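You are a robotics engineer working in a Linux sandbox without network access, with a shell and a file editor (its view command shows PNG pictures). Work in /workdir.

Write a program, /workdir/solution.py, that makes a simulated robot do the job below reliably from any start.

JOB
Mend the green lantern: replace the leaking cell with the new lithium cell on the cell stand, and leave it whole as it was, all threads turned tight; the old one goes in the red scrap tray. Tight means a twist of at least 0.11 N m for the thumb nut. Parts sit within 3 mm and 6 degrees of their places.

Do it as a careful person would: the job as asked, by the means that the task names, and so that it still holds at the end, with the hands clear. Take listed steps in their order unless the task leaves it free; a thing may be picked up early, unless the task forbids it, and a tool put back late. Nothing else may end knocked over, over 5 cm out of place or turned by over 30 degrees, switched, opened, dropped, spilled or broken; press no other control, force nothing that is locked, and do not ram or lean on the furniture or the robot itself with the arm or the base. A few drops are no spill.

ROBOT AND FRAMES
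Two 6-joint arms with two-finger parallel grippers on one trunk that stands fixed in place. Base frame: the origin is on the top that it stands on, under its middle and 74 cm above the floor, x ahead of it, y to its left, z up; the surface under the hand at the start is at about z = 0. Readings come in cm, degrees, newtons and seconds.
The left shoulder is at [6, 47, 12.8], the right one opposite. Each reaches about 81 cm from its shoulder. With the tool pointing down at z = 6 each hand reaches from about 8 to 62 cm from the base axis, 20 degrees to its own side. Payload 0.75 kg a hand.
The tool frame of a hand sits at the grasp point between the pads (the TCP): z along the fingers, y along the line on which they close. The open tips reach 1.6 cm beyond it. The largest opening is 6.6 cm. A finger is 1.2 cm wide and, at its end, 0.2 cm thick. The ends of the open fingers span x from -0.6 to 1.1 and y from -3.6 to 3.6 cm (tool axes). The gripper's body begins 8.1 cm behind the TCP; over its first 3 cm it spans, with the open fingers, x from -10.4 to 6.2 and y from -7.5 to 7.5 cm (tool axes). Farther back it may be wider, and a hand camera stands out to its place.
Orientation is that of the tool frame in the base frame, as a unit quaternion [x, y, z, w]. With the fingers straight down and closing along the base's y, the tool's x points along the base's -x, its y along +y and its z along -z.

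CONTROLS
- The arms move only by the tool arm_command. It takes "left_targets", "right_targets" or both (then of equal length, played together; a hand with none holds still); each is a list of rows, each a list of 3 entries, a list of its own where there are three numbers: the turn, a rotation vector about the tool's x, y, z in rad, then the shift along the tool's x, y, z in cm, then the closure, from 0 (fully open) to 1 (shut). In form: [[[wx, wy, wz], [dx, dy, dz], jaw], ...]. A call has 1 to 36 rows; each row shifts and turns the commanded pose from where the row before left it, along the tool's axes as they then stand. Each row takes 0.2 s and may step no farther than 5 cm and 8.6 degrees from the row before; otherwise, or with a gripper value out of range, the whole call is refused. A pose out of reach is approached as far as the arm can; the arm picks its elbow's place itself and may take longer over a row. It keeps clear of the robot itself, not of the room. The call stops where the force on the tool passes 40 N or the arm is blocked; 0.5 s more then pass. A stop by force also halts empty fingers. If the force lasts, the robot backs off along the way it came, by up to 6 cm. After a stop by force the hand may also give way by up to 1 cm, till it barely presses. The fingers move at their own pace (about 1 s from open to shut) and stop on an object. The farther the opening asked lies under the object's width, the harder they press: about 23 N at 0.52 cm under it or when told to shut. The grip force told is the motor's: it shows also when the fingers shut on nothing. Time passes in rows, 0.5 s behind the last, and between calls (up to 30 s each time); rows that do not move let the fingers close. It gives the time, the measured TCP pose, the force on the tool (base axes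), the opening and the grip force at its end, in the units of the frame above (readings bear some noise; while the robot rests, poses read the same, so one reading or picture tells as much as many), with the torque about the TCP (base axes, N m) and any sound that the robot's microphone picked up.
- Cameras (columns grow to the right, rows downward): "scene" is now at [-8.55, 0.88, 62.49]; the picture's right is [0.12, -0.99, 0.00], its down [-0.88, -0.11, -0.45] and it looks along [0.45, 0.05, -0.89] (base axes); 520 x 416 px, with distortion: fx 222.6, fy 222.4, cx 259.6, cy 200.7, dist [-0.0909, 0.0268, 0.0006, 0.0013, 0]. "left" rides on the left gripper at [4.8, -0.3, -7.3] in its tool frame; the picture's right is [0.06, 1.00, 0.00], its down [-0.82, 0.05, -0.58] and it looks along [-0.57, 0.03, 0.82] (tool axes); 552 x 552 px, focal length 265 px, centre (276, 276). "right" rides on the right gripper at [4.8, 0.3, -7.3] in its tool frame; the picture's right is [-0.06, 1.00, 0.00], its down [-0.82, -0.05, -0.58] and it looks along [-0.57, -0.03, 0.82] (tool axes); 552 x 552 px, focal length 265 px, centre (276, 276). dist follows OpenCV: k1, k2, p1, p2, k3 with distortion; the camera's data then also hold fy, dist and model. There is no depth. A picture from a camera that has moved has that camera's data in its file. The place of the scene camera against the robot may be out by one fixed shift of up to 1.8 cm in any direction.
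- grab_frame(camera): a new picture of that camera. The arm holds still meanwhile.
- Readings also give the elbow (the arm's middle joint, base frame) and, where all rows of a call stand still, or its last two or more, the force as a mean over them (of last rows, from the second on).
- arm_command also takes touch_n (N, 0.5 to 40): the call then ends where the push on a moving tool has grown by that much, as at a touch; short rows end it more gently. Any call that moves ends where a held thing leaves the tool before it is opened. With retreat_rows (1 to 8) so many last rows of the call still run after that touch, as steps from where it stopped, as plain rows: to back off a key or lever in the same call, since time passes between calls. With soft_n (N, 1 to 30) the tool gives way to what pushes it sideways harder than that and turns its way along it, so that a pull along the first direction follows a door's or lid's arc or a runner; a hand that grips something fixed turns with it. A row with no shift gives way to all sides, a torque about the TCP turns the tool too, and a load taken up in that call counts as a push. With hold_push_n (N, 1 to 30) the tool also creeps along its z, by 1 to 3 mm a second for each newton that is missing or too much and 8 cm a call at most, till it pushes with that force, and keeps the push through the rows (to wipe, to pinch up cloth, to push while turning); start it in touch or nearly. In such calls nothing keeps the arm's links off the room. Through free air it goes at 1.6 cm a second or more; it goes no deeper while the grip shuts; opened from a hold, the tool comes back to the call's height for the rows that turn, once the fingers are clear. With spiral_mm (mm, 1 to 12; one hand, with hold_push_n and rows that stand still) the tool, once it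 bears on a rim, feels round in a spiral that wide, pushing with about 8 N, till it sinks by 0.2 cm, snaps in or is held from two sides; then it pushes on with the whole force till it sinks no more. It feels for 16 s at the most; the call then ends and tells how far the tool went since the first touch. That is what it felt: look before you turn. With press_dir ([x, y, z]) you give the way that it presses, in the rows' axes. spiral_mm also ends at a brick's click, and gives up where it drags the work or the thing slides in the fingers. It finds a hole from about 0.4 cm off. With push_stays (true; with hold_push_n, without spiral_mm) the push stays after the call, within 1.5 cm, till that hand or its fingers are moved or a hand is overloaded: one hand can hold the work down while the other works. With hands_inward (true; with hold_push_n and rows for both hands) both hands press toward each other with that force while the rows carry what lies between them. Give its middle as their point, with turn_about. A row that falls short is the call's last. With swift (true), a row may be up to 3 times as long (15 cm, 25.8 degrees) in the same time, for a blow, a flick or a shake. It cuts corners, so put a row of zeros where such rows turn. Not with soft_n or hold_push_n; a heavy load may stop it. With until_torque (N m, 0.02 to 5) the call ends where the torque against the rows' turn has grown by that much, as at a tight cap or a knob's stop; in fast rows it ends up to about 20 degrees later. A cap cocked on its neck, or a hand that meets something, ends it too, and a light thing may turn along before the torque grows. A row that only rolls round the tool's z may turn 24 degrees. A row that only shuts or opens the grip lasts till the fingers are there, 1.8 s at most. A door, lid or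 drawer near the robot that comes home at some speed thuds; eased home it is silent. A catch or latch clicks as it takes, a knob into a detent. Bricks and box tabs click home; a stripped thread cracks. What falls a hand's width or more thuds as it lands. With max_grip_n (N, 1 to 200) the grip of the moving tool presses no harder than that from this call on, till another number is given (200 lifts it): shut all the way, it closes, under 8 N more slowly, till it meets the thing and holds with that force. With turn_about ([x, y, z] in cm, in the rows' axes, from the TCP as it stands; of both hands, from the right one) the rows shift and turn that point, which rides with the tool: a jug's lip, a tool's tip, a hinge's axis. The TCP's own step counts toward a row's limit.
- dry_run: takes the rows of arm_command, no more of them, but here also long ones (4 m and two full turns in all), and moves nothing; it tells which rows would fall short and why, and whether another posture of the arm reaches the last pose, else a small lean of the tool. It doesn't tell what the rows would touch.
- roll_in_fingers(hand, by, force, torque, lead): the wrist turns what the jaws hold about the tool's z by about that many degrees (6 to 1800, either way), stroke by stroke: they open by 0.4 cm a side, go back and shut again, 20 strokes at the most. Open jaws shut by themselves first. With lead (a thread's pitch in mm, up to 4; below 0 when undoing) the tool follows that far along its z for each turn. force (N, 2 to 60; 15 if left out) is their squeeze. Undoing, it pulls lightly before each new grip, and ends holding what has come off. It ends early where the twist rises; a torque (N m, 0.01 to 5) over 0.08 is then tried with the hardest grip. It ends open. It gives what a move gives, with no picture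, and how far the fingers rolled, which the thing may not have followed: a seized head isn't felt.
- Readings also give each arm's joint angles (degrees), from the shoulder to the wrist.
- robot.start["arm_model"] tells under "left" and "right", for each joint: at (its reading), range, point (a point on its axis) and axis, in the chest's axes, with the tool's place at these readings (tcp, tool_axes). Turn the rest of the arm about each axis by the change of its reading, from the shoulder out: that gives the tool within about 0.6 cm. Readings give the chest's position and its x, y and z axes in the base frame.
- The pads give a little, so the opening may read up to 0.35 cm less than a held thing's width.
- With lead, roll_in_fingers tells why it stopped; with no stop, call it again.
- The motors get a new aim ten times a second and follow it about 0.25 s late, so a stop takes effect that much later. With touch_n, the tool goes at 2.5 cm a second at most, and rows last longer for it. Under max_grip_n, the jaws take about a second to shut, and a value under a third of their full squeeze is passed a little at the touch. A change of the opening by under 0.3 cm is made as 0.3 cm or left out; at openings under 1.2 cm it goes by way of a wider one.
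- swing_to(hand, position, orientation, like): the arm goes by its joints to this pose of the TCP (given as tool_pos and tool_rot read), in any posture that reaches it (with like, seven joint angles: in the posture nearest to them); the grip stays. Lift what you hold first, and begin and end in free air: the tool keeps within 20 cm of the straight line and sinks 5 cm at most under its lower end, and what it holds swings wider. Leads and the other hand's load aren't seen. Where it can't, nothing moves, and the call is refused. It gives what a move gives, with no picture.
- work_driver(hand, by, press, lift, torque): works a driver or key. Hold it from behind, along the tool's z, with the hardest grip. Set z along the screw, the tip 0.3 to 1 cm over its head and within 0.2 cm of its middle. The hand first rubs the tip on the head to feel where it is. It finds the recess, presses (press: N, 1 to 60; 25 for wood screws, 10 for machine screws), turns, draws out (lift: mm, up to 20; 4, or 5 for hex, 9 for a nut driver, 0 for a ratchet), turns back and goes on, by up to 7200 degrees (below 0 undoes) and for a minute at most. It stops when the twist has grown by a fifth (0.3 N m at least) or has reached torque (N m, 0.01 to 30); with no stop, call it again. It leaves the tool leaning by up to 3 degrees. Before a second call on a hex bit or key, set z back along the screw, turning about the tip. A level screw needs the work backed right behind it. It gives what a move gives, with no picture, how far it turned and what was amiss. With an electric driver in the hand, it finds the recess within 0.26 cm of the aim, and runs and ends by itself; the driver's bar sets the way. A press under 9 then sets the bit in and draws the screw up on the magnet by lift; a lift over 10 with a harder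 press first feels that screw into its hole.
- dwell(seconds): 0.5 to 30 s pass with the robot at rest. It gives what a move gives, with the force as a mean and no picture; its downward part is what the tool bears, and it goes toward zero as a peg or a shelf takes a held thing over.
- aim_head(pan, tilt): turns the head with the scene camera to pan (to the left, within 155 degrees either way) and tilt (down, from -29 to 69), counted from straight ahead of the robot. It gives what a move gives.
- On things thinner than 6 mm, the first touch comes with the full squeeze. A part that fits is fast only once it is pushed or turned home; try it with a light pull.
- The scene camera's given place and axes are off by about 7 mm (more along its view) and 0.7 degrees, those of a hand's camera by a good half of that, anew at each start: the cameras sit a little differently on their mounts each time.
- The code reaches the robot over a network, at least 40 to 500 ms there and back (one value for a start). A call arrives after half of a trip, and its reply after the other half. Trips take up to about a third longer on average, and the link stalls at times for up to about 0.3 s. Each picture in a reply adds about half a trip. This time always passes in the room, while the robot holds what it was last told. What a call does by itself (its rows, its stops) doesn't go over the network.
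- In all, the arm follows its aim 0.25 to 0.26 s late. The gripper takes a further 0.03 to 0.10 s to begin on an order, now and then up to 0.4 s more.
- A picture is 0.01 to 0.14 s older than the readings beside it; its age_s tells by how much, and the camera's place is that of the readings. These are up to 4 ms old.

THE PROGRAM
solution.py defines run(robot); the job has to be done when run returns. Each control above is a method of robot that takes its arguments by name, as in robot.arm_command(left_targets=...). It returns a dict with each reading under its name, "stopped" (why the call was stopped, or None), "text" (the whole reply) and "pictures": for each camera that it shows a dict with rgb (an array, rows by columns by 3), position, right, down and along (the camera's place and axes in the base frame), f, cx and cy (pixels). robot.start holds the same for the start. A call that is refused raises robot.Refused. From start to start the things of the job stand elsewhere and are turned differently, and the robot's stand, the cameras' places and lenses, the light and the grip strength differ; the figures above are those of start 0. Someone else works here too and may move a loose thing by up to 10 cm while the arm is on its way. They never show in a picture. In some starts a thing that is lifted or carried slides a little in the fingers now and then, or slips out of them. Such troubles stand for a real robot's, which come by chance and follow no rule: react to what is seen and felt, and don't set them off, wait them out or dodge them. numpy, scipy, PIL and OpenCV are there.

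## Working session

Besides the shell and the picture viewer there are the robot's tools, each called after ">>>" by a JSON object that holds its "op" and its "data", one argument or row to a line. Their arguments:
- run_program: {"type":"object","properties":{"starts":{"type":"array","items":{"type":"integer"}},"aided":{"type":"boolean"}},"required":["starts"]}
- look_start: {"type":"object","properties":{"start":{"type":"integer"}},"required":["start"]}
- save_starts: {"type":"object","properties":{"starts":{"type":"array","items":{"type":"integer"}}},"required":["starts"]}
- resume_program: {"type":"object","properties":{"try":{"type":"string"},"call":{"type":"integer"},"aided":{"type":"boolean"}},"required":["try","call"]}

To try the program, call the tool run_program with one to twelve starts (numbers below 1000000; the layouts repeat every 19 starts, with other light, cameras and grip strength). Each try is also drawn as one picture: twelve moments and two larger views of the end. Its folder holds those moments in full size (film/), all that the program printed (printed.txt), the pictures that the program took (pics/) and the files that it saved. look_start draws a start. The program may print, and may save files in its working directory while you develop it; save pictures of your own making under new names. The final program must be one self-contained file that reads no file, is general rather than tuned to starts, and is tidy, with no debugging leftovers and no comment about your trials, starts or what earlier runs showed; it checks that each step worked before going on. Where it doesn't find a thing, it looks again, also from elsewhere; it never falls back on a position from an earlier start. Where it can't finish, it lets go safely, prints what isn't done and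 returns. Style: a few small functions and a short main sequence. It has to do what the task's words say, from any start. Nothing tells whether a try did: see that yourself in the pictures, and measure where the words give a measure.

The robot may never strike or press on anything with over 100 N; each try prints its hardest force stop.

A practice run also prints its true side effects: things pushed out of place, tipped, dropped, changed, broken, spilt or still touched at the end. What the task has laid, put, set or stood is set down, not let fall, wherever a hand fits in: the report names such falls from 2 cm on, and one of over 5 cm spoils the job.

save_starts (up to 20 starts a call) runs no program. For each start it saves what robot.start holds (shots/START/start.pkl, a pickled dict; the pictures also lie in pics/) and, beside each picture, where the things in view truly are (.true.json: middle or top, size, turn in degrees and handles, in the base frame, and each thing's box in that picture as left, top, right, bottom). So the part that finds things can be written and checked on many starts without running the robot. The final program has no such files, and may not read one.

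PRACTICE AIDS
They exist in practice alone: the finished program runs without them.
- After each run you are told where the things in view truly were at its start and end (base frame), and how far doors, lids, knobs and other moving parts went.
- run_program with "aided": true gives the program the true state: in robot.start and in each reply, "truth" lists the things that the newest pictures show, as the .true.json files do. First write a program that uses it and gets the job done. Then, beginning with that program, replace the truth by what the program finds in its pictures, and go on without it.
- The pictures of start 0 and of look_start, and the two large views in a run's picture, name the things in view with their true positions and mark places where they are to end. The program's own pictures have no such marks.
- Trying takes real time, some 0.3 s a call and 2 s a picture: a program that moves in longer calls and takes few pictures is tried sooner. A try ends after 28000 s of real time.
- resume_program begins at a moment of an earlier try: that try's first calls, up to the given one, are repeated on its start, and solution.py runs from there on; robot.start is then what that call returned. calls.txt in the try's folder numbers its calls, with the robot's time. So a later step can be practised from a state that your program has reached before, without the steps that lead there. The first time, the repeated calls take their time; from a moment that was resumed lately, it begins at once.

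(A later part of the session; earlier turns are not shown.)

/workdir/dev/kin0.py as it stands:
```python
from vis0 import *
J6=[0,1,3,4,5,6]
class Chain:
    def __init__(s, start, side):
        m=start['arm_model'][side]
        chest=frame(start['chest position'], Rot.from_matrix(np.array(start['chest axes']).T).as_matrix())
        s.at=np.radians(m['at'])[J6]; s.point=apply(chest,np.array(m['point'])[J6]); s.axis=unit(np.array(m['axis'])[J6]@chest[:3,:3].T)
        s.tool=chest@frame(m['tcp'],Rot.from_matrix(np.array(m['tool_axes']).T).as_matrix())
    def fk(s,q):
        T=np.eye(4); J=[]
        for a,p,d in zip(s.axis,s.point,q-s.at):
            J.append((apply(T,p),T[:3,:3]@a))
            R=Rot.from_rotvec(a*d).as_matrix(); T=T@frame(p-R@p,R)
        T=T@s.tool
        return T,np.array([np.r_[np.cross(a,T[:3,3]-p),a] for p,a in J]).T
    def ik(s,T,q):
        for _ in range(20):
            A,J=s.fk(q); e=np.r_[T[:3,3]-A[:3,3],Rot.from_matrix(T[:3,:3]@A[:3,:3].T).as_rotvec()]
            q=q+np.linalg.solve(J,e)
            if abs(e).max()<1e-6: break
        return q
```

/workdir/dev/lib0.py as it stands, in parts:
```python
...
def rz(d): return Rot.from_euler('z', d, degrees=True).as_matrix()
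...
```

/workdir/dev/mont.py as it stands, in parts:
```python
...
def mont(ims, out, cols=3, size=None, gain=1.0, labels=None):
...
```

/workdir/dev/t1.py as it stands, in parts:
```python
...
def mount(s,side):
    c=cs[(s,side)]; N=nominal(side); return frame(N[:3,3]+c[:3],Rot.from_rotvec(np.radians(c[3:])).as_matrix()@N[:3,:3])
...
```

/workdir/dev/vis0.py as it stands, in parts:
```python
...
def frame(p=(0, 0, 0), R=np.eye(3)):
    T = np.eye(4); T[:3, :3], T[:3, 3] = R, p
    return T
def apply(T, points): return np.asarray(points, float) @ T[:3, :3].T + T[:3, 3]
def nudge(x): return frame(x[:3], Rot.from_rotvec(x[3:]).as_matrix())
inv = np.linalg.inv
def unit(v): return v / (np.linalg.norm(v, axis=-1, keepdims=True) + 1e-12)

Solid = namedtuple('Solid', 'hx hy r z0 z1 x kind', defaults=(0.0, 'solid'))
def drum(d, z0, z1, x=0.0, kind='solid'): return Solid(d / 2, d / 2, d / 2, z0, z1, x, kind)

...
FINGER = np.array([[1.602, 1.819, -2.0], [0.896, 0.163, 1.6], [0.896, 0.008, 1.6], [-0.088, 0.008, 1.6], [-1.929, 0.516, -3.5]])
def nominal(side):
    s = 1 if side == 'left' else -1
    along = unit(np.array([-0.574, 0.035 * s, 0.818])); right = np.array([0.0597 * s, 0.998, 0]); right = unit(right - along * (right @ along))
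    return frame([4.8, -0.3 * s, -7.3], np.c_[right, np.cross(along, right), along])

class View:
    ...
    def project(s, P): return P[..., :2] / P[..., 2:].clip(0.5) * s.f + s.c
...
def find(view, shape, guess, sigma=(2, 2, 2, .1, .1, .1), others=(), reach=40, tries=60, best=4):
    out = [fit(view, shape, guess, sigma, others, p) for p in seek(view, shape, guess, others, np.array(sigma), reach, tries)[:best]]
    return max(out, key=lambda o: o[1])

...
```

```bash
cd /workdir; cat > dev/t3.py <<'E'
import sys,pickle,time; sys.path.insert(0,'dev')
from kin0 import *; from t1 import mount,LANT,rz
np.set_printoptions(suppress=True,linewidth=200)
out={}
for s,W in ((0,frame([29.8,1.1,0],rz(-91))),(11,frame([31.9,3.2,0],rz(-103)))):
  st=pickle.load(open(f'shots/{s}/start.pkl','rb'))
  L=pickle.load(open(f'runs/006_start{s}/log.pkl','rb')); rows=[]
  for e in L:
    side=e['side']; r=e['read']; M=mount(s,side); ch=Chain(st,side)
    tool=frame(r[side+'_tool_pos'],Rot.from_quat(r[side+'_tool_rot']).as_matrix())
    q=np.radians(r[side+'_joint angles'])[J6]
    v=View(e['pic'],M,6.61)
    pose,ql,D=find(v,LANT,inv(tool@M)@W,(1.5,1.5,1.5,.08,.08,.1))
    rows.append(dict(side=side,q=q,tool=tool,pose=pose,ql=ql,D=D,qc=ch.ik(frame(e['cp'],e['cR']),q),pic={k:v for k,v in e['pic'].items() if k!='rgb'}))
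  out[s]=(W,rows); print(np.round([r['ql'] for r in rows],2))
  # residual per edge id, in cm at the object
  for k in sorted(set(np.concatenate([r['D']['ids'] for r in rows]))):
    x=np.concatenate([ (r['D']['res'])[(r['D']['ids']==k)&(r['D']['strength']>.5)&(abs(r['D']['res'])<1.4)] for r in rows])
    if len(x): print(divmod(k,3),len(x),'mean %.2f sd %.2f'%(x.mean(),x.std()),end=' | ')
  print()
pickle.dump(out,open('dev/t3.pkl','wb'))
E
python3 dev/t3.py | sed 's/np.int64//g'
cat > dev/t4.py <<'E'
import sys,pickle,time; sys.path.insert(0,'dev')
from kin0 import *; from t1 import mount,LANT,rz
np.set_printoptions(suppress=True,linewidth=200,precision=2)
out=pickle.load(open('dev/t3.pkl','rb'))
def grav(ch,q):
    T,J=ch.fk(q); c=-10*T[:3,2]
    Jz=J[2]+np.cross(J[3:].T,c)[:,2]
    return Jz/30
for s,(W,rows) in out.items():
  st=pickle.load(open(f'shots/{s}/start.pkl','rb'))
  for side in ('left','right'):
    ch=Chain(st,side); M=mount(s,side); R=[r for r in rows if r['side']==side and r['ql']>.6]
    for r in R: r['qq']=ch.ik(r['tool'],r['q']); r['g']=grav(ch,r['q']); r['A']=np.linalg.cholesky(r['D']['info']+1e-6*np.eye(6)).T
    def errs(x):
        E=[]
        for r in R:
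            q=r['qq']+np.radians(x[:6]+x[18:24]*r['g']+x[24:30]*np.tanh(r['g']*30)+x[30:36]*np.tanh(np.degrees(r['qc']-r['qq'])/0.1)+x[36:42]*(r['qq']-R[0]['qq']))
            cam=ch.fk(q)[0]@M@nudge(np.r_[x[6:9],np.radians(x[9:12])])
            pred=inv(cam)@W@nudge(np.r_[x[12:15],np.radians(x[15:18])])
            d=inv(r['pose'])@pred
            E.append(np.r_[apply(d,[0,0,12])-[0,0,12],np.degrees(Rot.from_matrix(d[:3,:3]).as_rotvec())])
        return np.array(E)
    print(s,side,len(R))
    for name,sig in (('off',[5]*6+[.1]*3+[.5]*3+[.1]*3+[.001,.001,.5]+[1e-3]*24),('+base',[5]*6+[.1]*3+[.5]*3+[1]*3+[1,1,.5]+[1e-3]*24),('+grav',[5]*6+[.1]*3+[.5]*3+[.1]*3+[.001,.001,.5]+[2]*6+[1e-3]*18),('+gsign',[5]*6+[.1]*3+[.5]*3+[.1]*3+[.001,.001,.5]+[2]*12+[1e-3]*12),('+back',[5]*6+[.1]*3+[.5]*3+[.1]*3+[.001,.001,.5]+[2]*18+[1e-3]*6),('+scale',[5]*6+[.1]*3+[.5]*3+[.1]*3+[.001,.001,.5]+[2]*24)):
        sig=np.array(sig); act=np.flatnonzero(sig>.002)
        def full(y): x=np.zeros(42); x[act]=y; return x
        f=lambda y:np.r_[(errs(full(y))/[.05,.05,.05,.2,.2,.2]).ravel(),y/sig[act]]
        y=np.zeros(len(act))
        for _ in range(3):
            r0=f(y); J=np.array([(f(y+1e-3*e)-r0)/1e-3 for e in np.eye(len(y))]).T; y=y-np.linalg.lstsq(J,r0,rcond=None)[0]
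        x=full(y); print('  ',name,'rms',errs(x).std(0),'|',x[:6],x[6:12],x[12:18] if name=='+base' else '',x[18:][sig[18:]>.002] if name in('+grav','+scale') else '')
E
python3 dev/t4.py
```

```text
[0.85 0.81 0.83 0.89 0.81 0.78 0.76 0.83 0.78 0.79 0.84 0.8  0.85 0.81 0.84 0.83 0.81 0.88 0.85 0.82 0.83 0.77 0.81 0.77 0.78 0.86 0.72 0.82 0.83 0.85 0.82 0.83 0.66 0.79 0.77 0.83 0.81 0.85 0.83
 0.83 0.84 0.88 0.87 0.85 0.82 0.76 0.76 0.83 0.86 0.82 0.8  0.82 0.89 0.81 0.85 0.79 0.82 0.78 0.84 0.81]
((0), (0)) 3255 mean 0.10 sd 0.36 | ((0), (1)) 2956 mean -0.32 sd 0.46 | ((0), (2)) 2391 mean -0.01 sd 0.48 | ((1), (0)) 5718 mean -0.01 sd 0.45 | ((1), (1)) 3255 mean 0.10 sd 0.36 | ((1), (2)) 1977 mean -0.03 sd 0.45 | ((2), (0)) 4706 mean 0.02 sd 0.26 | ((2), (1)) 2303 mean -0.03 sd 0.36 | ((2), (2)) 828 mean 0.03 sd 0.39 | ((3), (0)) 2530 mean 0.23 sd 0.36 | ((3), (1)) 1333 mean -0.01 sd 0.37 | ((3), (2)) 952 mean -0.01 sd 0.73 | ((4), (0)) 1357 mean 0.25 sd 0.48 | ((4), (1)) 1217 mean 0.78 sd 0.61 | ((4), (2)) 315 mean 0.02 sd 0.71 | ((5), (1)) 356 mean -0.05 sd 0.49 | ((5), (2)) 174 mean -0.02 sd 0.62 | ((6), (0)) 927 mean -0.17 sd 0.38 | 
[0.85 0.78 0.87 0.85 0.78 0.84 0.84 0.81 0.78 0.81 0.85 0.84 0.91 0.83 0.77 0.85 0.87 0.82 0.83 0.84 0.83 0.84 0.77 0.82 0.8  0.46 0.84 0.81 0.82 0.77 0.72 0.76 0.8  0.8  0.83 0.85 0.83 0.66 0.78
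 0.83 0.78 0.72 0.8  0.78 0.84 0.76 0.8  0.84 0.74 0.63 0.73 0.79 0.75 0.68 0.81 0.81 0.8  0.82 0.75 0.76]
((0), (0)) 3424 mean 0.11 sd 0.41 | ((0), (1)) 3088 mean -0.33 sd 0.46 | ((0), (2)) 2284 mean -0.02 sd 0.48 | ((1), (0)) 5632 mean 0.00 sd 0.50 | ((1), (1)) 3424 mean 0.11 sd 0.41 | ((1), (2)) 1921 mean -0.01 sd 0.48 | ((2), (0)) 4673 mean 0.03 sd 0.29 | ((2), (1)) 2308 mean -0.09 sd 0.36 | ((2), (2)) 827 mean 0.01 sd 0.40 | ((3), (0)) 2517 mean 0.22 sd 0.36 | ((3), (1)) 1340 mean -0.12 sd 0.42 | ((3), (2)) 947 mean -0.07 sd 0.70 | ((4), (0)) 1321 mean 0.24 sd 0.50 | ((4), (1)) 1084 mean 0.74 sd 0.68 | ((4), (2)) 313 mean 0.12 sd 0.70 | ((5), (1)) 296 mean -0.10 sd 0.56 | ((5), (2)) 171 mean 0.04 sd 0.57 | ((6), (0)) 914 mean -0.24 sd 0.44 | 
0 left 30
   off rms [0.04 0.04 0.04 0.3  0.13 0.31] | [ 1.82  0.15 -0.41 -2.98 -2.14 -1.53] [-0.    0.1   0.07  0.35 -0.08 -0.03]  
   +base rms [0.03 0.04 0.03 0.27 0.14 0.31] | [ 1.07  0.87 -0.47 -3.11 -2.13 -1.66] [-0.01  0.15  0.06  0.47 -0.02  0.04] [-0.37  0.77 -0.54 -0.1   0.81 -0.18] 
   +grav rms [0.04 0.04 0.03 0.27 0.14 0.31] | [ 1.81 -0.04 -0.8  -2.97 -2.18 -1.53] [ 0.    0.19 -0.04  0.42 -0.07 -0.02]  [-0.   -0.13 -0.43  1.24  1.22 -0.01]
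   +gsign rms [0.04 0.04 0.03 0.26 0.13 0.31] | [ 1.81 -0.08 -0.84 -2.97 -2.15 -1.52] [-0.    0.19 -0.04  0.42 -0.07 -0.02]  
   +back rms [0.03 0.04 0.04 0.26 0.14 0.31] | [ 1.81 -0.08 -0.89 -2.99 -2.1  -1.52] [-0.    0.19 -0.03  0.41 -0.08 -0.03]  
   +scale rms [0.03 0.03 0.03 0.26 0.14 0.3 ] | [ 1.82 -0.21 -0.34 -2.99 -2.16 -1.49] [-0.01  0.15  0.05  0.41 -0.08 -0.01]  [ 0.   -0.16 -0.14  0.02  0.87 -0.01  0.    0.03  0.05  0.04 -0.01 -0.19  0.02  0.02  0.03  0.05  0.01  0.04  0.24  0.46  0.61  0.24  0.42 -0.  ]
0 right 30
   off rms [0.06 0.08 0.06 0.31 0.24 0.27] | [-2.18  0.1  -0.23  6.31  0.3   0.68] [-0.01  0.1  -0.13  0.03  0.04  0.07]  
   +base rms [0.06 0.08 0.05 0.27 0.21 0.28] | [-1.9   1.65 -0.26  6.37  0.1   0.8 ] [ 0.02  0.13 -0.07  0.26  0.   -0.07] [-0.44 -0.15 -1.52 -0.67 -1.37 -0.06] 
   +grav rms [0.06 0.09 0.05 0.27 0.2  0.27] | [-2.15 -0.75 -0.94  6.32  0.2   0.65] [-0.03  0.21 -0.24  0.19  0.01  0.08]  [-0.   -0.44 -0.93  1.53  1.63 -0.  ]
   +gsign rms [0.06 0.09 0.04 0.28 0.2  0.27] | [-2.14 -0.71 -0.84  6.32  0.23  0.6 ] [-0.04  0.22 -0.23  0.18 -0.    0.1 ]  
   +back rms [0.06 0.08 0.04 0.28 0.2  0.25] | [-2.14 -0.81 -0.75  6.19  0.28  0.65] [-0.04  0.22 -0.25  0.19  0.02  0.11]  
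   +scale rms [0.04 0.05 0.03 0.26 0.21 0.21] | [-2.22 -0.96 -0.34  6.27  0.82  0.27] [-0.05  0.12 -0.02  0.21  0.02  0.13]  [ 0.   -0.55 -0.13  0.15  0.62 -0.    0.    0.15  0.05 -0.01 -0.06 -0.12 -0.    0.03  0.    0.06 -0.03  0.01  1.1   1.03  1.2   0.76  1.1   0.35]
11 left 29
   off rms [0.02 0.03 0.04 0.19 0.17 0.24] | [-0.76  0.04 -0.26  4.2  -2.07 -8.28] [ 0.02  0.14 -0.06  0.18 -0.12 -0.02]  
   +base rms [0.02 0.03 0.03 0.19 0.16 0.24] | [-1.59  0.66 -0.33  4.27 -2.16 -8.29] [ 0.02  0.16 -0.03  0.25 -0.14 -0.04] [ 0.05  1.06 -0.43 -0.46  0.29 -0.18] 
   +grav rms [0.03 0.04 0.04 0.2  0.17 0.24] | [-0.75 -0.55  0.73  4.19 -2.12 -8.29] [ 0.02  0.13 -0.05  0.18 -0.12 -0.02]  [-0.   -0.22  0.72 -0.17 -0.88 -0.  ]
   +gsign rms [0.03 0.03 0.04 0.2  0.17 0.24] | [-0.75 -0.49  0.55  4.18 -2.11 -8.28] [ 0.02  0.13 -0.06  0.18 -0.12 -0.03]  
   +back rms [0.02 0.03 0.04 0.2  0.17 0.23] | [-0.76 -0.46  0.5   4.21 -2.12 -8.35] [ 0.02  0.13 -0.06  0.19 -0.13 -0.03]  
   +scale rms [0.02 0.03 0.03 0.2  0.17 0.24] | [-0.73 -1.64  1.44  4.24 -1.26 -8.36] [ 0.02  0.05  0.12  0.18 -0.12 -0.03]  [-0.   -0.88  1.49 -0.07  0.05 -0.   -0.    0.26 -0.23  0.06  0.07 -0.07 -0.01 -0.   -0.02 -0.05 -0.03 -0.1   0.87 -0.5  -0.25 -0.13 -0.81  0.06]
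11 right 30
   off rms [0.06 0.04 0.06 0.16 0.14 0.37] | [-0.89 -0.13  0.22  1.46  0.75  6.05] [ 0.01  0.09 -0.17 -0.05  0.07  0.09]  
   +base rms [0.06 0.04 0.06 0.16 0.14 0.37] | [0.08 0.27 0.33 1.38 0.57 6.13] [ 0.04  0.03 -0.1  -0.04  0.01 -0.02] [-0.21 -0.89 -0.69  0.13 -0.4  -0.23] 
   +grav rms [0.05 0.04 0.05 0.17 0.13 0.37] | [-0.86 -1.07 -1.    1.43  0.8   6.04] [-0.    0.08 -0.15  0.03  0.05  0.11]  [-0.   -0.47 -1.27  0.07  0.67  0.  ]
   +gsign rms [0.05 0.04 0.05 0.17 0.14 0.37] | [-0.86 -0.91 -0.88  1.43  0.86  6.01] [-0.01  0.09 -0.15  0.04  0.05  0.12]  
   +back rms [0.05 0.05 0.04 0.16 0.13 0.36] | [-0.86 -0.88 -0.87  1.44  0.86  5.99] [-0.01  0.1  -0.15  0.03  0.06  0.13]  
   +scale rms [0.02 0.03 0.04 0.15 0.14 0.34] | [-0.88 -1.89  0.21  1.44  1.13  6.05] [0.01 0.02 0.04 0.01 0.09 0.12]  [-0.   -1.12  0.22  0.   -1.17  0.    0.    0.3  -0.03 -0.01 -0.04  0.07 -0.02 -0.01  0.   -0.06 -0.   -0.1   0.71  0.23  0.87  0.2   0.65 -0.07]
```

```bash
cd /workdir; cat > dev/arm1.py <<'E'

import pickle
LOG = []
def say(*a): print(*[np.round(x, 2) if isinstance(x, (np.ndarray, float)) else x for x in a], file=open('log.txt', 'a'))
def save(): pickle.dump(LOG, open('log.pkl', 'wb'))
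np.set_printoptions(suppress=True, linewidth=200)
def turn(axis, deg): return Rot.from_euler(axis, deg, degrees=True).as_matrix()
def ori(yaw, pitch=0): return turn('z', yaw) @ turn('y', -pitch) @ np.diag([-1.0, 1.0, -1.0])
def stand(x, y, z=0.0, yaw=0.0): return frame([x, y, z], turn('z', yaw))
def twist(T): return np.r_[T[:3, 3], Rot.from_matrix(T[:3, :3]).as_rotvec()]
def heading(T): return np.degrees(np.arctan2(T[1, 0], T[0, 0]))
def up(T, dz): return frame([0, 0, dz]) @ T
JOINTS = [0, 1, 3, 4, 5, 6]
REST = np.radians([60, 20, 70, 0, 90, 0])
PLAY = np.radians([0.1, 0.2, 0.3, 0.3, 0.4, 0.2])

class Arm:
    def __init__(s, robot, side):
        s.robot, s.side = robot, side
        start = robot.start; m = start['arm_model'][side]
        chest = frame(start['chest position'])
        s.zero = np.radians(m['at'])[JOINTS]
        s.points = apply(chest, np.array(m['point'])[JOINTS]); s.axes = unit(np.array(m['axis'])[JOINTS])
        s.home = chest @ frame(m['tcp'], Rot.from_matrix(np.array(m['tool_axes']).T).as_matrix())
        s.limits = np.radians(m['range'])[JOINTS]
        s.cross = [np.cross(np.eye(3), a) for a in s.axes]
        s.cal = np.zeros(18)
        s.lens = nominal(side)
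        s.read(start); s.aim = s.q.copy(); s.way = np.zeros(6); s.jaw = 0.0
    def chain(s, q):
        R, t, P, A = np.eye(3), np.zeros(3), [], []
        for K, a, p, d in zip(s.cross, s.axes, s.points, q - s.zero):
            P.append(R @ p + t); A.append(R @ a)
            R = R @ (np.eye(3) + np.sin(d) * K + (1 - np.cos(d)) * K @ K)
            t = P[-1] - R @ p
        T = frame(t, R) @ s.home
        return T, np.c_[np.cross(A, T[:3, 3] - P), A].T
    def true(s, q, cal=None):
        cal = s.cal if cal is None else cal
        return q + cal[:6] + cal[6:12] * (q - REST)
    def pose(s, q=None): return s.chain(s.true(s.q if q is None else q))[0]
    def mount(s, cal=None): return s.lens @ nudge((s.cal if cal is None else cal)[12:])
    def solve(s, T, q=None):
        fresh = q is None
        if fresh:
            d = T[:3, 3] - 20 * T[:3, 2] - s.points[0]
            q = REST.copy(); q[0] = np.arctan2(d[1], d[0]) * s.axes[0, 2]
            q[5] = twist(inv(s.pose(q)) @ T)[5] * (s.axes[5] @ s.home[:3, 2])
        for _ in range(40):
            A, J = s.chain(s.true(q))
            e = np.r_[T[:3, 3] - A[:3, 3], Rot.from_matrix(T[:3, :3] @ A[:3, :3].T).as_rotvec()]
            if np.abs(e * [1, 1, 1, 20, 20, 20]).max() < 1e-3:
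                return (q + np.pi) % (2 * np.pi) - np.pi if fresh else q
            step = np.linalg.lstsq(J, e, rcond=1e-6)[0]
            q = q + step / max(1, np.abs(step).max() / 0.3)
        return None
    def read(s, r):
        s.r = r
        q = np.radians(r[s.side + '_joint angles'])[JOINTS]
        T, J = s.chain(q); J = J[:3]
        s.q = q + J.T @ np.linalg.solve(J @ J.T + 300 * np.eye(3), r[s.side + '_tool_pos'] - T[:3, 3])
        s.width, s.force, s.grip = r[s.side + '_grip_width'], np.array(r[s.side + '_ft_force']), r[s.side + '_grasp_force']
    def send(s, aims, **kw):
        rows, last = [], s.chain(s.aim)[0]
        for q in aims:
            T = s.chain(q)[0]; x = twist(inv(last) @ T); last = T
            rows.append([x[3:].tolist(), x[:3].tolist(), s.jaw])
        for i in range(0, len(rows), 36):
            s.read(s.robot.arm_command(**{s.side + '_targets': rows[i:i + 36]}, **kw))
            if s.r['stopped']: break
        s.aim = aims[-1] if not s.r['stopped'] else s.q.copy()
    def move(s, T, speed=10.0, tag='', **kw):
        goal = s.solve(T); A = s.pose()
        n = int(2 + max(np.linalg.norm(T[:3, 3] - A[:3, 3]) / speed, np.linalg.norm((goal - s.q)[[0, 3, 4, 5]]) / np.radians(min(25, 4 * speed))) / 0.2)
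        q, aims = s.q, []
        for k in range(1, n + 1):
            t = k / n; t = t * t * (3 - 2 * t)
            nxt = s.solve(frame(A[:3, 3] + t * (T[:3, 3] - A[:3, 3]), s.pose(s.q + t * (goal - s.q))[:3, :3]), q)
            aims.append(nxt + (s.aim - s.q) * (1 - t) + s.bias * t); q = nxt
        s.send(aims, **kw)
        s.show(T, tag)
    bias = 0
    def reach(s, T, speed=10.0, tol=0.1, tag='', **kw):
        s.bias = 0; s.move(T, speed, tag, **kw)
        for k in range(5):
            if np.linalg.norm(T[:3, 3] - s.pose()[:3, 3]) < tol: break
            s.send([s.aim + 0.5 * (s.solve(T) - s.q), s.aim + 0.9 * (s.solve(T) - s.q)]); s.show(T, ' fix')
    def show(s, T, tag=''):
        A = s.pose()
        extra = [l for l in s.r['text'].split('\n') if not l.startswith(('left_', 'right_', 'clock', 'chest', 'head', 'left joints', 'right joints'))]
        say(s.side[0], tag, T[:3, 3], 'err', A[:3, 3] - T[:3, 3], np.degrees(twist(inv(T) @ A)[3:]).round(1), 'F', s.force, 'w', s.width, s.grip, s.r['stopped'] or '', *extra)
    def grab(s, opening, **kw):
        s.jaw = float(np.clip(1 - opening / 6.6, 0, 1)); s.send([s.aim], **kw); s.show(s.pose(), 'jaw')
    def look(s, tag=''):
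        r = s.robot.grab_frame(camera=s.side); s.truth = {t['name']: t for t in r.get('truth', [])}
        LOG.append(dict(tag=tag, side=s.side, pic=r['pictures'][s.side], truth=s.truth, q=s.q, cal=s.cal.copy(), lens=s.lens, tool=s.pose(), mount=s.mount(), width=s.width))
        v = View(r['pictures'][s.side], s.mount(), s.width); v.at = s.pose() @ s.mount()
        return v

def finger_points(width):
    P, T = [], []
    for sg in (1, -1):
        V = (FINGER + [0, width / 2, 0]) * [1, sg, 1]
        for a, t in ((0, np.linspace(.25, .95, 16)), (2, np.linspace(.15, .85, 8)), (3, np.linspace(.03, .95, 24))):
            P.append(V[a] + np.outer(t, V[a + 1] - V[a])); T.append(np.tile(sg * (V[a + 1] - V[a]), (len(t), 1)))
    return np.vstack(P), np.vstack(T)

def fit_lens(arm, shots):
    x = np.zeros(6); sig = np.r_[[.35] * 3, [np.radians(.4)] * 3]
    for w in (35, 20, 10, 4, 2, 2):
        J, D, G = [], [], []
        for v, width in shots:
            P, T = finger_points(width)
            at = lambda y, P=P: v.project(apply(inv(arm.lens @ nudge(y)), P))
            u = at(x); t = unit(at(x, P + 1e-3 * T) - u); n = np.c_[-t[:, 1], t[:, 0]]
            s = np.arange(-w, w + .01, .25); q = (u[:, None] + s[None, :, None] * n[:, None]).astype(np.float32)
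            g = (cv2.remap(v.gx, q, None, cv2.INTER_CUBIC) * n[:, None, :1] + cv2.remap(v.gy, q, None, cv2.INTER_CUBIC) * n[:, None, 1:]).mean(2)
            i = g.argmax(1).clip(1, len(s) - 2); r = np.arange(len(i)); a, b, c = g[r, i - 1], g[r, i], g[r, i + 1]
            D.append(s[i] + (0.125 * (a - c) / np.minimum(a - 2 * b + c, -1e-9)).clip(-.25, .25)); G.append(b > 0.15)
            J.append(np.stack([((at(x + 1e-4 * e) - u) * n).sum(1) / 1e-4 for e in np.eye(6)], 1))
        J, D, G = np.vstack(J), np.concatenate(D), np.concatenate(G); dx = np.zeros(6)
        for scale in (w, w / 2, w / 4, w / 6, w / 6):
            wt = G / (1 + ((J @ dx - D) / scale) ** 2) / max(1, scale) ** 2
            info = J.T @ (J * wt[:, None]) + np.diag(sig ** -2)
            dx = np.linalg.solve(info, J.T @ (wt * D) - x / sig ** 2)
        x = x + dx
    say('lens', x[:3], np.degrees(x[3:]), np.mean(G * (abs(J @ dx - D) < .5)))
    arm.lens = arm.lens @ nudge(x)
    return np.linalg.inv(info)

LANT = [Solid(4.2, 2.8, .3, 0, 4.2), Solid(4.2, 2.8, .3, 4.2, 7.6), drum(5.8, 12.6, 14), drum(3.0, 14, 15.6), drum(.66, 15, 15.6, kind='mouth'), drum(4.5, 7.6, 8.6), drum(2.2, 8.6, 12)]
def calibrate(arm, place, poses):
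    shots = []
    for o in (6.6, 2.6):
        arm.grab(o); shots.append((arm.look('lens'), arm.width))
    arm.grab(6.6)
    from scipy.linalg import block_diag
    C = block_diag(np.diag(np.radians([1.5, 1, 1, 4, 3, 5] + [0.8] * 6) ** 2), fit_lens(arm, shots), np.diag([1, 1, 5.0]) ** 2)
    x = np.r_[arm.cal, place]; x0 = x.copy(); info0 = np.linalg.inv(C); seen = []
    def predict(x, q): return inv(arm.chain(arm.true(q, x[:18]))[0] @ arm.mount(x[:18])) @ stand(x[18], x[19], 0, x[20])
    for T in poses:
        arm.move(T, 15); v = arm.look('cal')
        pose, ql, D = find(v, LANT, predict(x, arm.q), (1.5, 1.5, 1.5, .08, .08, .1))
        cov = 4 * np.linalg.inv(D['info']) + np.diag([.03, .03, .03, .001, .001, .002]) ** 2
        if ql > .6: seen.append((arm.q, pose, np.linalg.cholesky(np.linalg.inv(cov)).T))
        f = lambda y: np.concatenate([A @ twist(inv(p) @ predict(y, q)) for q, p, A in seen])
        for _ in range(2):
            r = f(x); J = np.array([(f(x + 1e-5 * e) - r) / 1e-5 for e in np.eye(21)]).T
            x = x - np.linalg.solve(J.T @ J + info0, J.T @ r + info0 @ (x - x0))
        arm.cal = x[:18]
        say('cal', ql, f(x).std(), np.degrees(x[:12]), x[12:15], np.degrees(x[15:18]), x[18:])
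    return stand(x[18], x[19], 0, x[20])
def cal_poses(arm, C):
    az = np.degrees(np.arctan2(C[1] - arm.points[0, 1], C[0] - arm.points[0, 0])); out = []
    for dy, pitch, back, z in ((-70, 0, 5, 23), (-70, 25, 6, 20), (-20, -12, 1, 21), (0, 28, 10, 20), (20, 0, 2, 20), (70, 25, 6, 20), (70, -5, 4, 23), (0, 0, 6, 24)):
        out.append(frame(np.r_[C[:2], z] + turn('z', az + dy) @ [-back, 0, 0], ori(az + dy, pitch)))
    return [T for T in out if arm.solve(T) is not None and arm.solve(T)[2] > .3]
def tru(arm, *names): say('   truth', *[(n, arm.truth[n]['centre'], arm.truth[n]['yaw'], arm.truth[n]['tilt']) for n in names if n in arm.truth])
E
cat > dev/e5.py <<'E'
def run(robot):
    try: main(robot)
    finally: save()
def main(robot):
    L, R = Arm(robot, 'left'), Arm(robot, 'right')
    t = [t for t in robot.start['truth'] if t['name'] == 'lantern base'][0]
    R.move(frame([28, -30, 28], ori(30)))
    A = L
    A.move(frame([20, 22, 26], ori(-60, -15)))
    W = calibrate(A, [t['centre'][0], t['centre'][1], t['yaw']], cal_poses(A, t['centre']))
    C = W[:3, 3]
    for T in (frame(C + [0, 0, 21], ori(-60)), frame([15, 20, 8], ori(-60))):
        A.move(frame([T[0, 3], T[1, 3], 24], T[:3, :3])); A.move(T)
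        q0 = A.aim.copy()
        for k in range(3):
          for sg in (1, -1):
            for amp in (0.5, 1.0, 1.5):
                tgt = q0 + np.radians(amp * sg) * np.array([1, 1, -1, 1, 1, 1])
                n = (1, 3, 6)[k]
                A.send([A.aim + (tgt - A.aim) * (i + 1) / n for i in range(n)])
                say('play', n, sg * amp, np.degrees(A.aim - A.q), A.force)
        A.move(frame([T[0, 3], T[1, 3], 24], T[:3, :3]))
    A.move(frame(C + [0, 0, 19], ori(-60)))
    v = A.look('pre'); pose, ql, D = find(v, LANT, inv(v.at) @ W, (.5, .5, .2, .01, .01, .05), reach=10, tries=10, best=2); W = v.at @ pose
    say('W', ql, W[:3, 3], W[:3, 2], heading(W))
    top = apply(W, [0, 0, 15.9])
    G = frame(top, ori(-60)) @ frame([-0.3, 0, 0])
    A.reach(up(G, 2)); A.grab(4.5); A.reach(G, 3); A.look('at nut')
    A.grab(0, max_grip_n=20); A.look('grip'); tru(A, 'lantern base', 'thumb nut')
    for k in range(2):
        A.read(robot.roll_in_fingers(hand='left', by=-180, lead=-1.0, force=20)); A.show(G, 'roll'); A.look('rolled'); tru(A, 'lantern base', 'thumb nut')
E
cat dev/vis0.py dev/arm1.py dev/e5.py > solution.py
```

```text
(no output)
```

>>> {"op": "run_program", "data": {
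  "starts": [0],
  "aided": true
}}

```text
start 0: the program ran to its end; ended at 187 s after 81 calls; force stops 0; side effects: ln hood is still touched; ln nut is still touched; picture: runs/007_start0/film.png
truly, at the start (base frame, cm): lantern base middle [29.8, 1.1, 7.6], turned -91.0 degrees; lithium cell middle [32.4, 14.2, 3.3], turned -135.0 degrees; cell cover middle [29.8, 1.1, 5.9], turned -91.0 degrees; reflector disc middle [29.8, 1.1, 8.1], turned -91.0 degrees; diode tower middle [29.8, 1.1, 10.3], turned -91.0 degrees; lantern globe middle [29.8, 1.1, 10.1], turned -91.0 degrees; lantern hood middle [29.8, 1.1, 13.0], turned -91.0 degrees; thumb nut middle [29.8, 1.1, 14.8], turned -91.0 degrees; red scrap tray top [32.5, -25.0, 0.4], turned -90.0 degrees; scrap tray middle [32.5, -25.0, 1.4], turned -90.0 degrees; travel adapter middle [45.0, 12.0, 2.3], turned -82.0 degrees; cell stand middle [32.0, 25.0, 1.0], turned -90.0 degrees; leaflet middle [63.1, -7.1, 13.3], turned -91.0 degrees; light bulb middle [25.0, -48.0, 2.9], turned -8.0 degrees
truly, at the end (base frame, cm): lantern base middle [29.9, 1.2, 7.7], turned -80.0 degrees; lithium cell middle [32.4, 14.2, 3.3], turned -135.0 degrees; cell cover middle [29.8, 1.2, 6.0], turned -80.0 degrees; reflector disc middle [29.9, 1.2, 8.2], turned -80.0 degrees; lantern globe middle [30.0, 1.2, 10.2], turned -82.0 degrees; lantern hood middle [30.1, 1.2, 13.1], turned -96.0 degrees; thumb nut middle [30.0, 1.2, 14.9], turned 69.0 degrees; red scrap tray top [32.5, -25.0, 0.4], turned -90.0 degrees; travel adapter middle [45.0, 12.0, 2.3], turned -82.0 degrees; cell stand middle [32.0, 25.0, 1.0], turned -90.0 degrees; scrap tray middle [32.5, -25.0, 1.4], turned -90.0 degrees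; light bulb middle [25.0, -48.0, 2.9], turned -8.0 degrees; leaflet middle [63.1, -7.1, 13.3], turned -91.0 degrees
```

```bash
cd /workdir; cut -c1-330 runs/007_start0/log.txt | grep -v "^l  \["; wc -l runs/007_start0/calls.txt
```

```text
r  [ 28. -30.  28.] err [ 0.07  0.15 -0.2 ] [-0.3  0.2 -0. ] F [3.3 1.6 2.8] w 6.61 0.1 
l jaw [20.2  21.67 25.67] err [0. 0. 0.] [ 0. -0.  0.] F [ 3.2 -3.7  2.5] w 6.61 0.1 
l jaw [20.18 21.69 25.63] err [0. 0. 0.] [ 0.  0. -0.] F [ 3.2 -3.   0.7] w 2.59 0.1 
l jaw [20.16 21.72 25.63] err [0. 0. 0.] [-0.  0. -0.] F [ 2.3 -3.5  1.5] w 6.61 0.0 
lens [-0.01 -0.02 -0.46] [0.14 0.35 0.13] 0.94
cal 0.85 0.05 [ 1.22  0.05 -0.04 -2.95 -2.16 -0.88 -0.02  0.01  0.01  0.   -0.04  0.03] [-0.  0.  0.] [0.01 0.01 0.  ] [ 30.38   1.26 -90.68]
cal 0.86 0.07 [ 1.2   0.04 -0.01 -2.97 -2.17 -1.45 -0.19  0.04  0.04 -0.16 -0.14  0.1 ] [-0.  0.  0.] [0.01 0.01 0.  ] [ 30.38   1.29 -91.29]
cal 0.84 0.3 [ 1.27  0.25 -0.36 -3.03 -2.19 -1.3  -0.04 -0.1  -0.19 -0.03 -0.14 -0.03] [ 0.01  0.01 -0.  ] [ 0.05 -0.07 -0.  ] [ 30.45   1.2  -91.05]
cal 0.81 0.59 [ 1.2   0.26 -0.43 -2.9  -2.03 -1.64 -0.42  0.12  0.02 -0.29  0.03 -0.13] [ 0.01  0.02 -0.  ] [ 0.12 -0.07 -0.01] [ 30.39   1.26 -91.25]
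cal 0.82 0.69 [ 1.22  0.15 -0.31 -2.97 -2.06 -1.45 -0.26 -0.08 -0.19 -0.23 -0.16  0.02] [ 0.02  0.02 -0.  ] [ 0.13 -0.11 -0.01] [ 30.38   1.31 -91.25]
cal 0.85 0.72 [ 1.2   0.17 -0.35 -2.93 -2.06 -1.53 -0.39 -0.01 -0.06 -0.3  -0.03 -0.01] [ 0.02  0.03 -0.  ] [ 0.16 -0.14 -0.01] [ 30.38   1.29 -91.32]
cal 0.86 0.68 [ 1.2   0.15 -0.32 -2.93 -2.09 -1.52 -0.37 -0.11 -0.16 -0.31 -0.14 -0.01] [ 0.02  0.02 -0.  ] [ 0.15 -0.13 -0.01] [ 30.38   1.29 -91.28]
play 1 0.5 [ 0.21 -1.15 -0.43  0.14  0.42  0.09] [-0.6 -0.3 -2.5]
play 1 1.0 [ 0.05 -0.63 -0.36  0.46  0.17 -0.11] [-1.3  3.7 -2.7]
play 1 1.5 [ 0.12 -0.07 -0.55  0.15  0.3   0.19] [-1.3  2.8 -1.1]
play 1 -0.5 [-0.16 -1.31 -0.52 -0.05  0.3  -0.11] [ 5.3 -9.   2.3]
play 1 -1.0 [-0.09 -1.72 -0.04 -0.26 -0.12  0.09] [ 2.  -4.7  0. ]
play 1 -1.5 [-0.09 -1.98  0.32 -0.26 -0.33 -0.31] [ 3.3 -5.6  1.2]
play 3 0.5 [ 0.09  0.14 -0.33  0.13 -0.17  0.19] [-0.8  1.1 -0.7]
play 3 1.0 [ 0.02  0.46  0.07  0.25 -0.18 -0.01] [-3.1  6.3 -2.7]
play 3 1.5 [ 0.15  0.06  0.66  0.16 -0.59 -0.21] [-4.7  8.8 -4. ]
play 3 -0.5 [-0.16 -2.02  2.15 -0.15 -1.23 -0.31] [ 2.3 -5.9  2.1]
play 3 -1.0 [-0.31 -2.3   1.27 -0.26 -0.51 -0.21] [ 5.2 -8.1  3.1]
play 3 -1.5 [-0.15 -2.17  0.95 -0.44 -0.39 -0.21] [ 5.  -9.   3.4]
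play 6 0.5 [ 0.07 -0.08  0.82  0.37 -0.52  0.09] [-3.7  8.1 -3.5]
play 6 1.0 [ 0.14  0.43  0.16  0.25 -0.18 -0.01] [-1.9  4.4 -0.7]
play 6 1.5 [ 0.13  0.56 -0.05  0.25 -0.01 -0.11] [-2.3  4.1 -1.4]
play 6 -0.5 [-0.24 -1.51  0.25 -0.17 -0.03 -0.31] [ 4.3 -8.8  2.4]
play 6 -1.0 [-0.21 -2.    0.62 -0.36 -0.5  -0.11] [ 1.6 -4.5  0. ]
play 6 -1.5 [-0.08 -1.73  0.07 -0.55  0.01 -0.01] [ 6.1 -8.6  2.4]
play 1 0.5 [-0.07  1.06 -0.34  0.37  0.42  0.11] [-0.6  2.3  0.4]
play 1 1.0 [-0.07  1.31 -0.86  0.37  0.68 -0.19] [-0.3  3.1 -0.5]
play 1 1.5 [-0.19  1.4  -1.02  0.46  0.62 -0.39] [-1.4  3.6 -0.4]
play 1 -0.5 [-0.49 -0.65  0.32  0.06  0.   -0.59] [ 1.3 -3.9 -0.2]
play 1 -1.0 [-0.47 -0.52  0.04  0.07  0.1  -0.79] [ 1.1 -3.8 -0.1]
play 1 -1.5 [-0.39 -0.59  0.11 -0.05  0.13 -0.59] [ 0.8 -3.9  0.1]
play 3 0.5 [ 0.05  1.47 -1.18  0.29  0.59  0.01] [-0.8  3.1 -1.2]
play 3 1.0 [-0.18  1.08 -0.7   0.36  0.33  0.01] [-1.3  3.7 -1.1]
play 3 1.5 [-0.1   1.28 -1.04  0.35  0.71 -0.09] [-0.7  4.1 -1.4]
play 3 -0.5 [-0.4  -0.65  0.13  0.15 -0.09 -0.49] [ 1.2 -4.2 -0.6]
play 3 -1.0 [-0.45 -0.34 -0.08  0.09  0.2  -0.59] [ 1.1 -3.8 -0.2]
play 3 -1.5 [-0.29 -0.64  0.15 -0.04  0.22 -0.29] [ 1.9 -4.1 -0.4]
play 6 0.5 [-0.07  1.09 -0.9   0.37  0.73 -0.29] [-0.5  4.1 -1. ]
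play 6 1.0 [-0.16  1.2  -0.82  0.28  0.61 -0.09] [-1.   4.3 -1.1]
play 6 1.5 [-0.19  1.13 -0.72  0.25  0.5  -0.29] [-0.6  3.2 -0.5]
play 6 -0.5 [-0.47 -0.5   0.26 -0.03 -0.   -0.49] [ 1.4 -4.1  0.4]
play 6 -1.0 [-0.5  -0.62  0.24 -0.15  0.1  -0.59] [ 1.3 -5.2  0.2]
play 6 -1.5 [-0.28 -0.77  0.32 -0.14  0.06 -0.49] [ 1.1 -4.9  0. ]
W 0.9 [30.36  1.34  0.06] [-0. -0.  1.] -91.42
l  fix [30.45  1.08 17.96] err [-0.   0.   0.1] [-0.  -0.3 -0.1] F [ 0.2 -1.5  2.6] w 6.61 0.0 
l jaw [30.45  1.07 17.88] err [0. 0. 0.] [ 0. -0.  0.] F [-2.1  3.3 -1.1] w 4.51 0.0 
l  fix [30.45  1.08 15.96] err [-0.02 -0.08 -0.33] [ 0.   0.3 -0.1] F [ 3.1 -4.8  4.2] w 4.48 0.0 
l  fix [30.45  1.08 15.96] err [-0.02 -0.08 -0.31] [0.  0.3 0.2] F [ 1.3 -4.2  0.9] w 4.48 0.1 
l  fix [30.45  1.08 15.96] err [-0.01 -0.02 -0.29] [-0.1  0.4  0.2] F [ 2.2 -2.9 -0.2] w 4.51 0.1 
l  fix [30.45  1.08 15.96] err [ 0.05  0.03 -0.29] [-0.1  0.4  0.1] F [ 3.5 -6.9  1.3] w 4.51 0.0 
l  fix [30.45  1.08 15.96] err [ 0.09  0.08 -0.08] [-0.1 -0.1  0. ] F [ 5.1 -7.4  2.3] w 4.51 0.0 
l jaw [30.45  1.15 15.92] err [0. 0. 0.] [ 0.  0. -0.] F [ 3.1 -4.3  0. ] w 2.83 18.0 
   truth ('lantern base', [29.8, 1.1, 7.6], -91.0, 0) ('thumb nut', [29.8, 1.1, 14.8], -91.0, 0)
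l roll [30.45  1.08 15.96] err [-0.29  0.13 -0.28] [   1.7   -0.9 -158.9] F [ 1.4 -2.8  1.3] w 6.58 0.0  fingers rolled: -152.0 strokes: 4
   truth ('lantern base', [29.6, 1.2, 7.6], -80.0, 0) ('thumb nut', [29.6, 1.2, 14.8], 68.0, 0)
l roll [30.45  1.08 15.96] err [-0.48  0.19 -0.28] [   1.1   -0.4 -158.8] F [-1.9  2.4 -2.1] w 4.06 17.8 the jaws are shut, and hold nothing fingers rolled: 0.0 strokes: 0 stopped: the jaws are shut, and hold nothing
   truth ('lantern base', [29.9, 1.2, 7.7], -80.0, 1) ('thumb nut', [30.0, 1.2, 14.9], 69.0, 1)
81 runs/007_start0/calls.txt
```

```bash
cd /workdir; cat > dev/e6.py <<'E'
def run(robot):
    L, R = Arm(robot, 'left'), Arm(robot, 'right')
    R.move(frame([28, -30, 28], ori(30)))
    A = L; rec = []
    def step(T, tag, n=1):
        g = A.solve(T, A.q); A.send([A.aim + (g - A.aim) * (i + 1) / n for i in range(n)]); note(tag)
    def note(tag): rec.append((tag, A.aim.copy(), A.q.copy(), A.chain(A.aim)[0], A.chain(A.q)[0], A.force, A.r['clock']))
    for p in ([29.8, 1.1, 21], [22, 20, 21]):
        T = frame(p, ori(-60)); A.move(T); note('arrive')
        for k in range(3): A.read(robot.dwell(seconds=2)); note('dwell')
        for ax in (0, 2):
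            for d in list(np.arange(1, 11) * .15) + list(np.arange(9, -11, -1) * .15) + list(np.arange(-9, 1) * .15):
                step(T @ frame(np.eye(3)[ax] * d), 'ramp%d' % ax)
        for k in range(3): A.read(robot.dwell(seconds=2)); note('dwell')
    pickle.dump(rec, open('rec.pkl', 'wb'))
E
cat dev/vis0.py dev/arm1.py dev/e6.py > solution.py
```

```text
(no output)
```

>>> {"op": "run_program", "data": {
  "starts": [0]
}}

```text
start 0: the program ran to its end; ended at 169 s after 175 calls; force stops 0; side effects: none; picture: runs/008_start0/film.png
truly, at the start (base frame, cm): lantern base middle [29.8, 1.1, 7.6], turned -91.0 degrees; lithium cell middle [32.4, 14.2, 3.3], turned -135.0 degrees; cell cover middle [29.8, 1.1, 5.9], turned -91.0 degrees; reflector disc middle [29.8, 1.1, 8.1], turned -91.0 degrees; diode tower middle [29.8, 1.1, 10.3], turned -91.0 degrees; lantern globe middle [29.8, 1.1, 10.1], turned -91.0 degrees; lantern hood middle [29.8, 1.1, 13.0], turned -91.0 degrees; thumb nut middle [29.8, 1.1, 14.8], turned -91.0 degrees; red scrap tray top [32.5, -25.0, 0.4], turned -90.0 degrees; scrap tray middle [32.5, -25.0, 1.4], turned -90.0 degrees; travel adapter middle [45.0, 12.0, 2.3], turned -82.0 degrees; cell stand middle [32.0, 25.0, 1.0], turned -90.0 degrees; leaflet middle [63.1, -7.1, 13.3], turned -91.0 degrees; light bulb middle [25.0, -48.0, 2.9], turned -8.0 degrees
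truly, at the end (base frame, cm): lantern base middle [29.8, 1.1, 7.6], turned -91.0 degrees; lithium cell middle [32.4, 14.2, 3.3], turned -135.0 degrees; cell cover middle [29.8, 1.1, 5.9], turned -91.0 degrees; reflector disc middle [29.8, 1.1, 8.1], turned -91.0 degrees; lantern globe middle [29.8, 1.1, 10.1], turned -91.0 degrees; lantern hood middle [29.8, 1.1, 13.0], turned -91.0 degrees; thumb nut middle [29.8, 1.1, 14.8], turned -91.0 degrees; red scrap tray top [32.5, -25.0, 0.4], turned -90.0 degrees; cell stand middle [32.0, 25.0, 1.0], turned -90.0 degrees; scrap tray middle [32.5, -25.0, 1.4], turned -90.0 degrees; travel adapter middle [45.0, 12.0, 2.3], turned -82.0 degrees; light bulb middle [25.0, -48.0, 2.9], turned -8.0 degrees
```

```bash
cd /workdir; cat > dev/plot.py <<'E'
import numpy as np, cv2
COL=[(200,0,0),(0,140,0),(0,0,220),(200,120,0),(150,0,180),(0,160,170),(0,0,0)]
def plot(Y,title='',w=780,h=260,X=None):
    Y=np.array(Y,float); Y=Y.reshape(len(Y),-1); im=np.full((h,w,3),255,np.uint8); lo,hi=np.nanmin(Y),np.nanmax(Y); hi+=1e-6
    X=np.arange(len(Y)) if X is None else np.array(X,float)
    fx=lambda x:40+(x-X.min())/(np.ptp(X)+1e-9)*(w-50); fy=lambda y:h-12-(y-lo)/(hi-lo)*(h-34)
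    st=10**np.floor(np.log10((hi-lo)/2)); st*=(1 if (hi-lo)/st<10 else 2)
    for t in np.arange(np.ceil(lo/st)*st,hi,st):
        cv2.line(im,(40,int(fy(t))),(w,int(fy(t))),(220,220,220)); cv2.putText(im,'%g'%round(t,4),(0,int(fy(t))+4),0,.35,(0,0,0))
    for j in range(Y.shape[1]):
        P=np.c_[fx(X),fy(Y[:,j])].astype(np.int32); cv2.polylines(im,[P],False,COL[j%7],1,cv2.LINE_AA)
        for p in P: cv2.circle(im,tuple(p),1,COL[j%7],-1)
    cv2.putText(im,title,(45,13),0,.45,(0,0,0)); return im
E
python3 - <<'E'
import sys,pickle,glob; sys.path.insert(0,'dev')
from plot import *; from mont import mont
rec=pickle.load(open(sorted(glob.glob('runs/*/rec.pkl'))[-1],'rb'))
n=len(rec)//2; ims=[]
c,s=np.cos(np.radians(-60)),np.sin(np.radians(-60)); B=np.array([[c,s,0],[-s,c,0],[0,0,1]])
for f,t in ((lambda r,r0:np.degrees(r[1]-r0[1])[[1,2,4]],'aim J2 J4 J6 (r,g,b)'),(lambda r,r0:np.degrees(r[2]-r0[1])[[1,2,4]],'q'),(lambda r,r0:np.degrees(r[1]-r[2])[[1,2,4]],'aim-q'),(lambda r,r0:B@(r[4][:3,3]-r[3][:3,3]),'pos err radial, lateral, z')):
    for R in (rec[:n],rec[n:]): ims.append(plot([f(r,R[0]) for r in R],t))
mont(ims,'pics/a.png',2)
E
```

```text
(no output)
```

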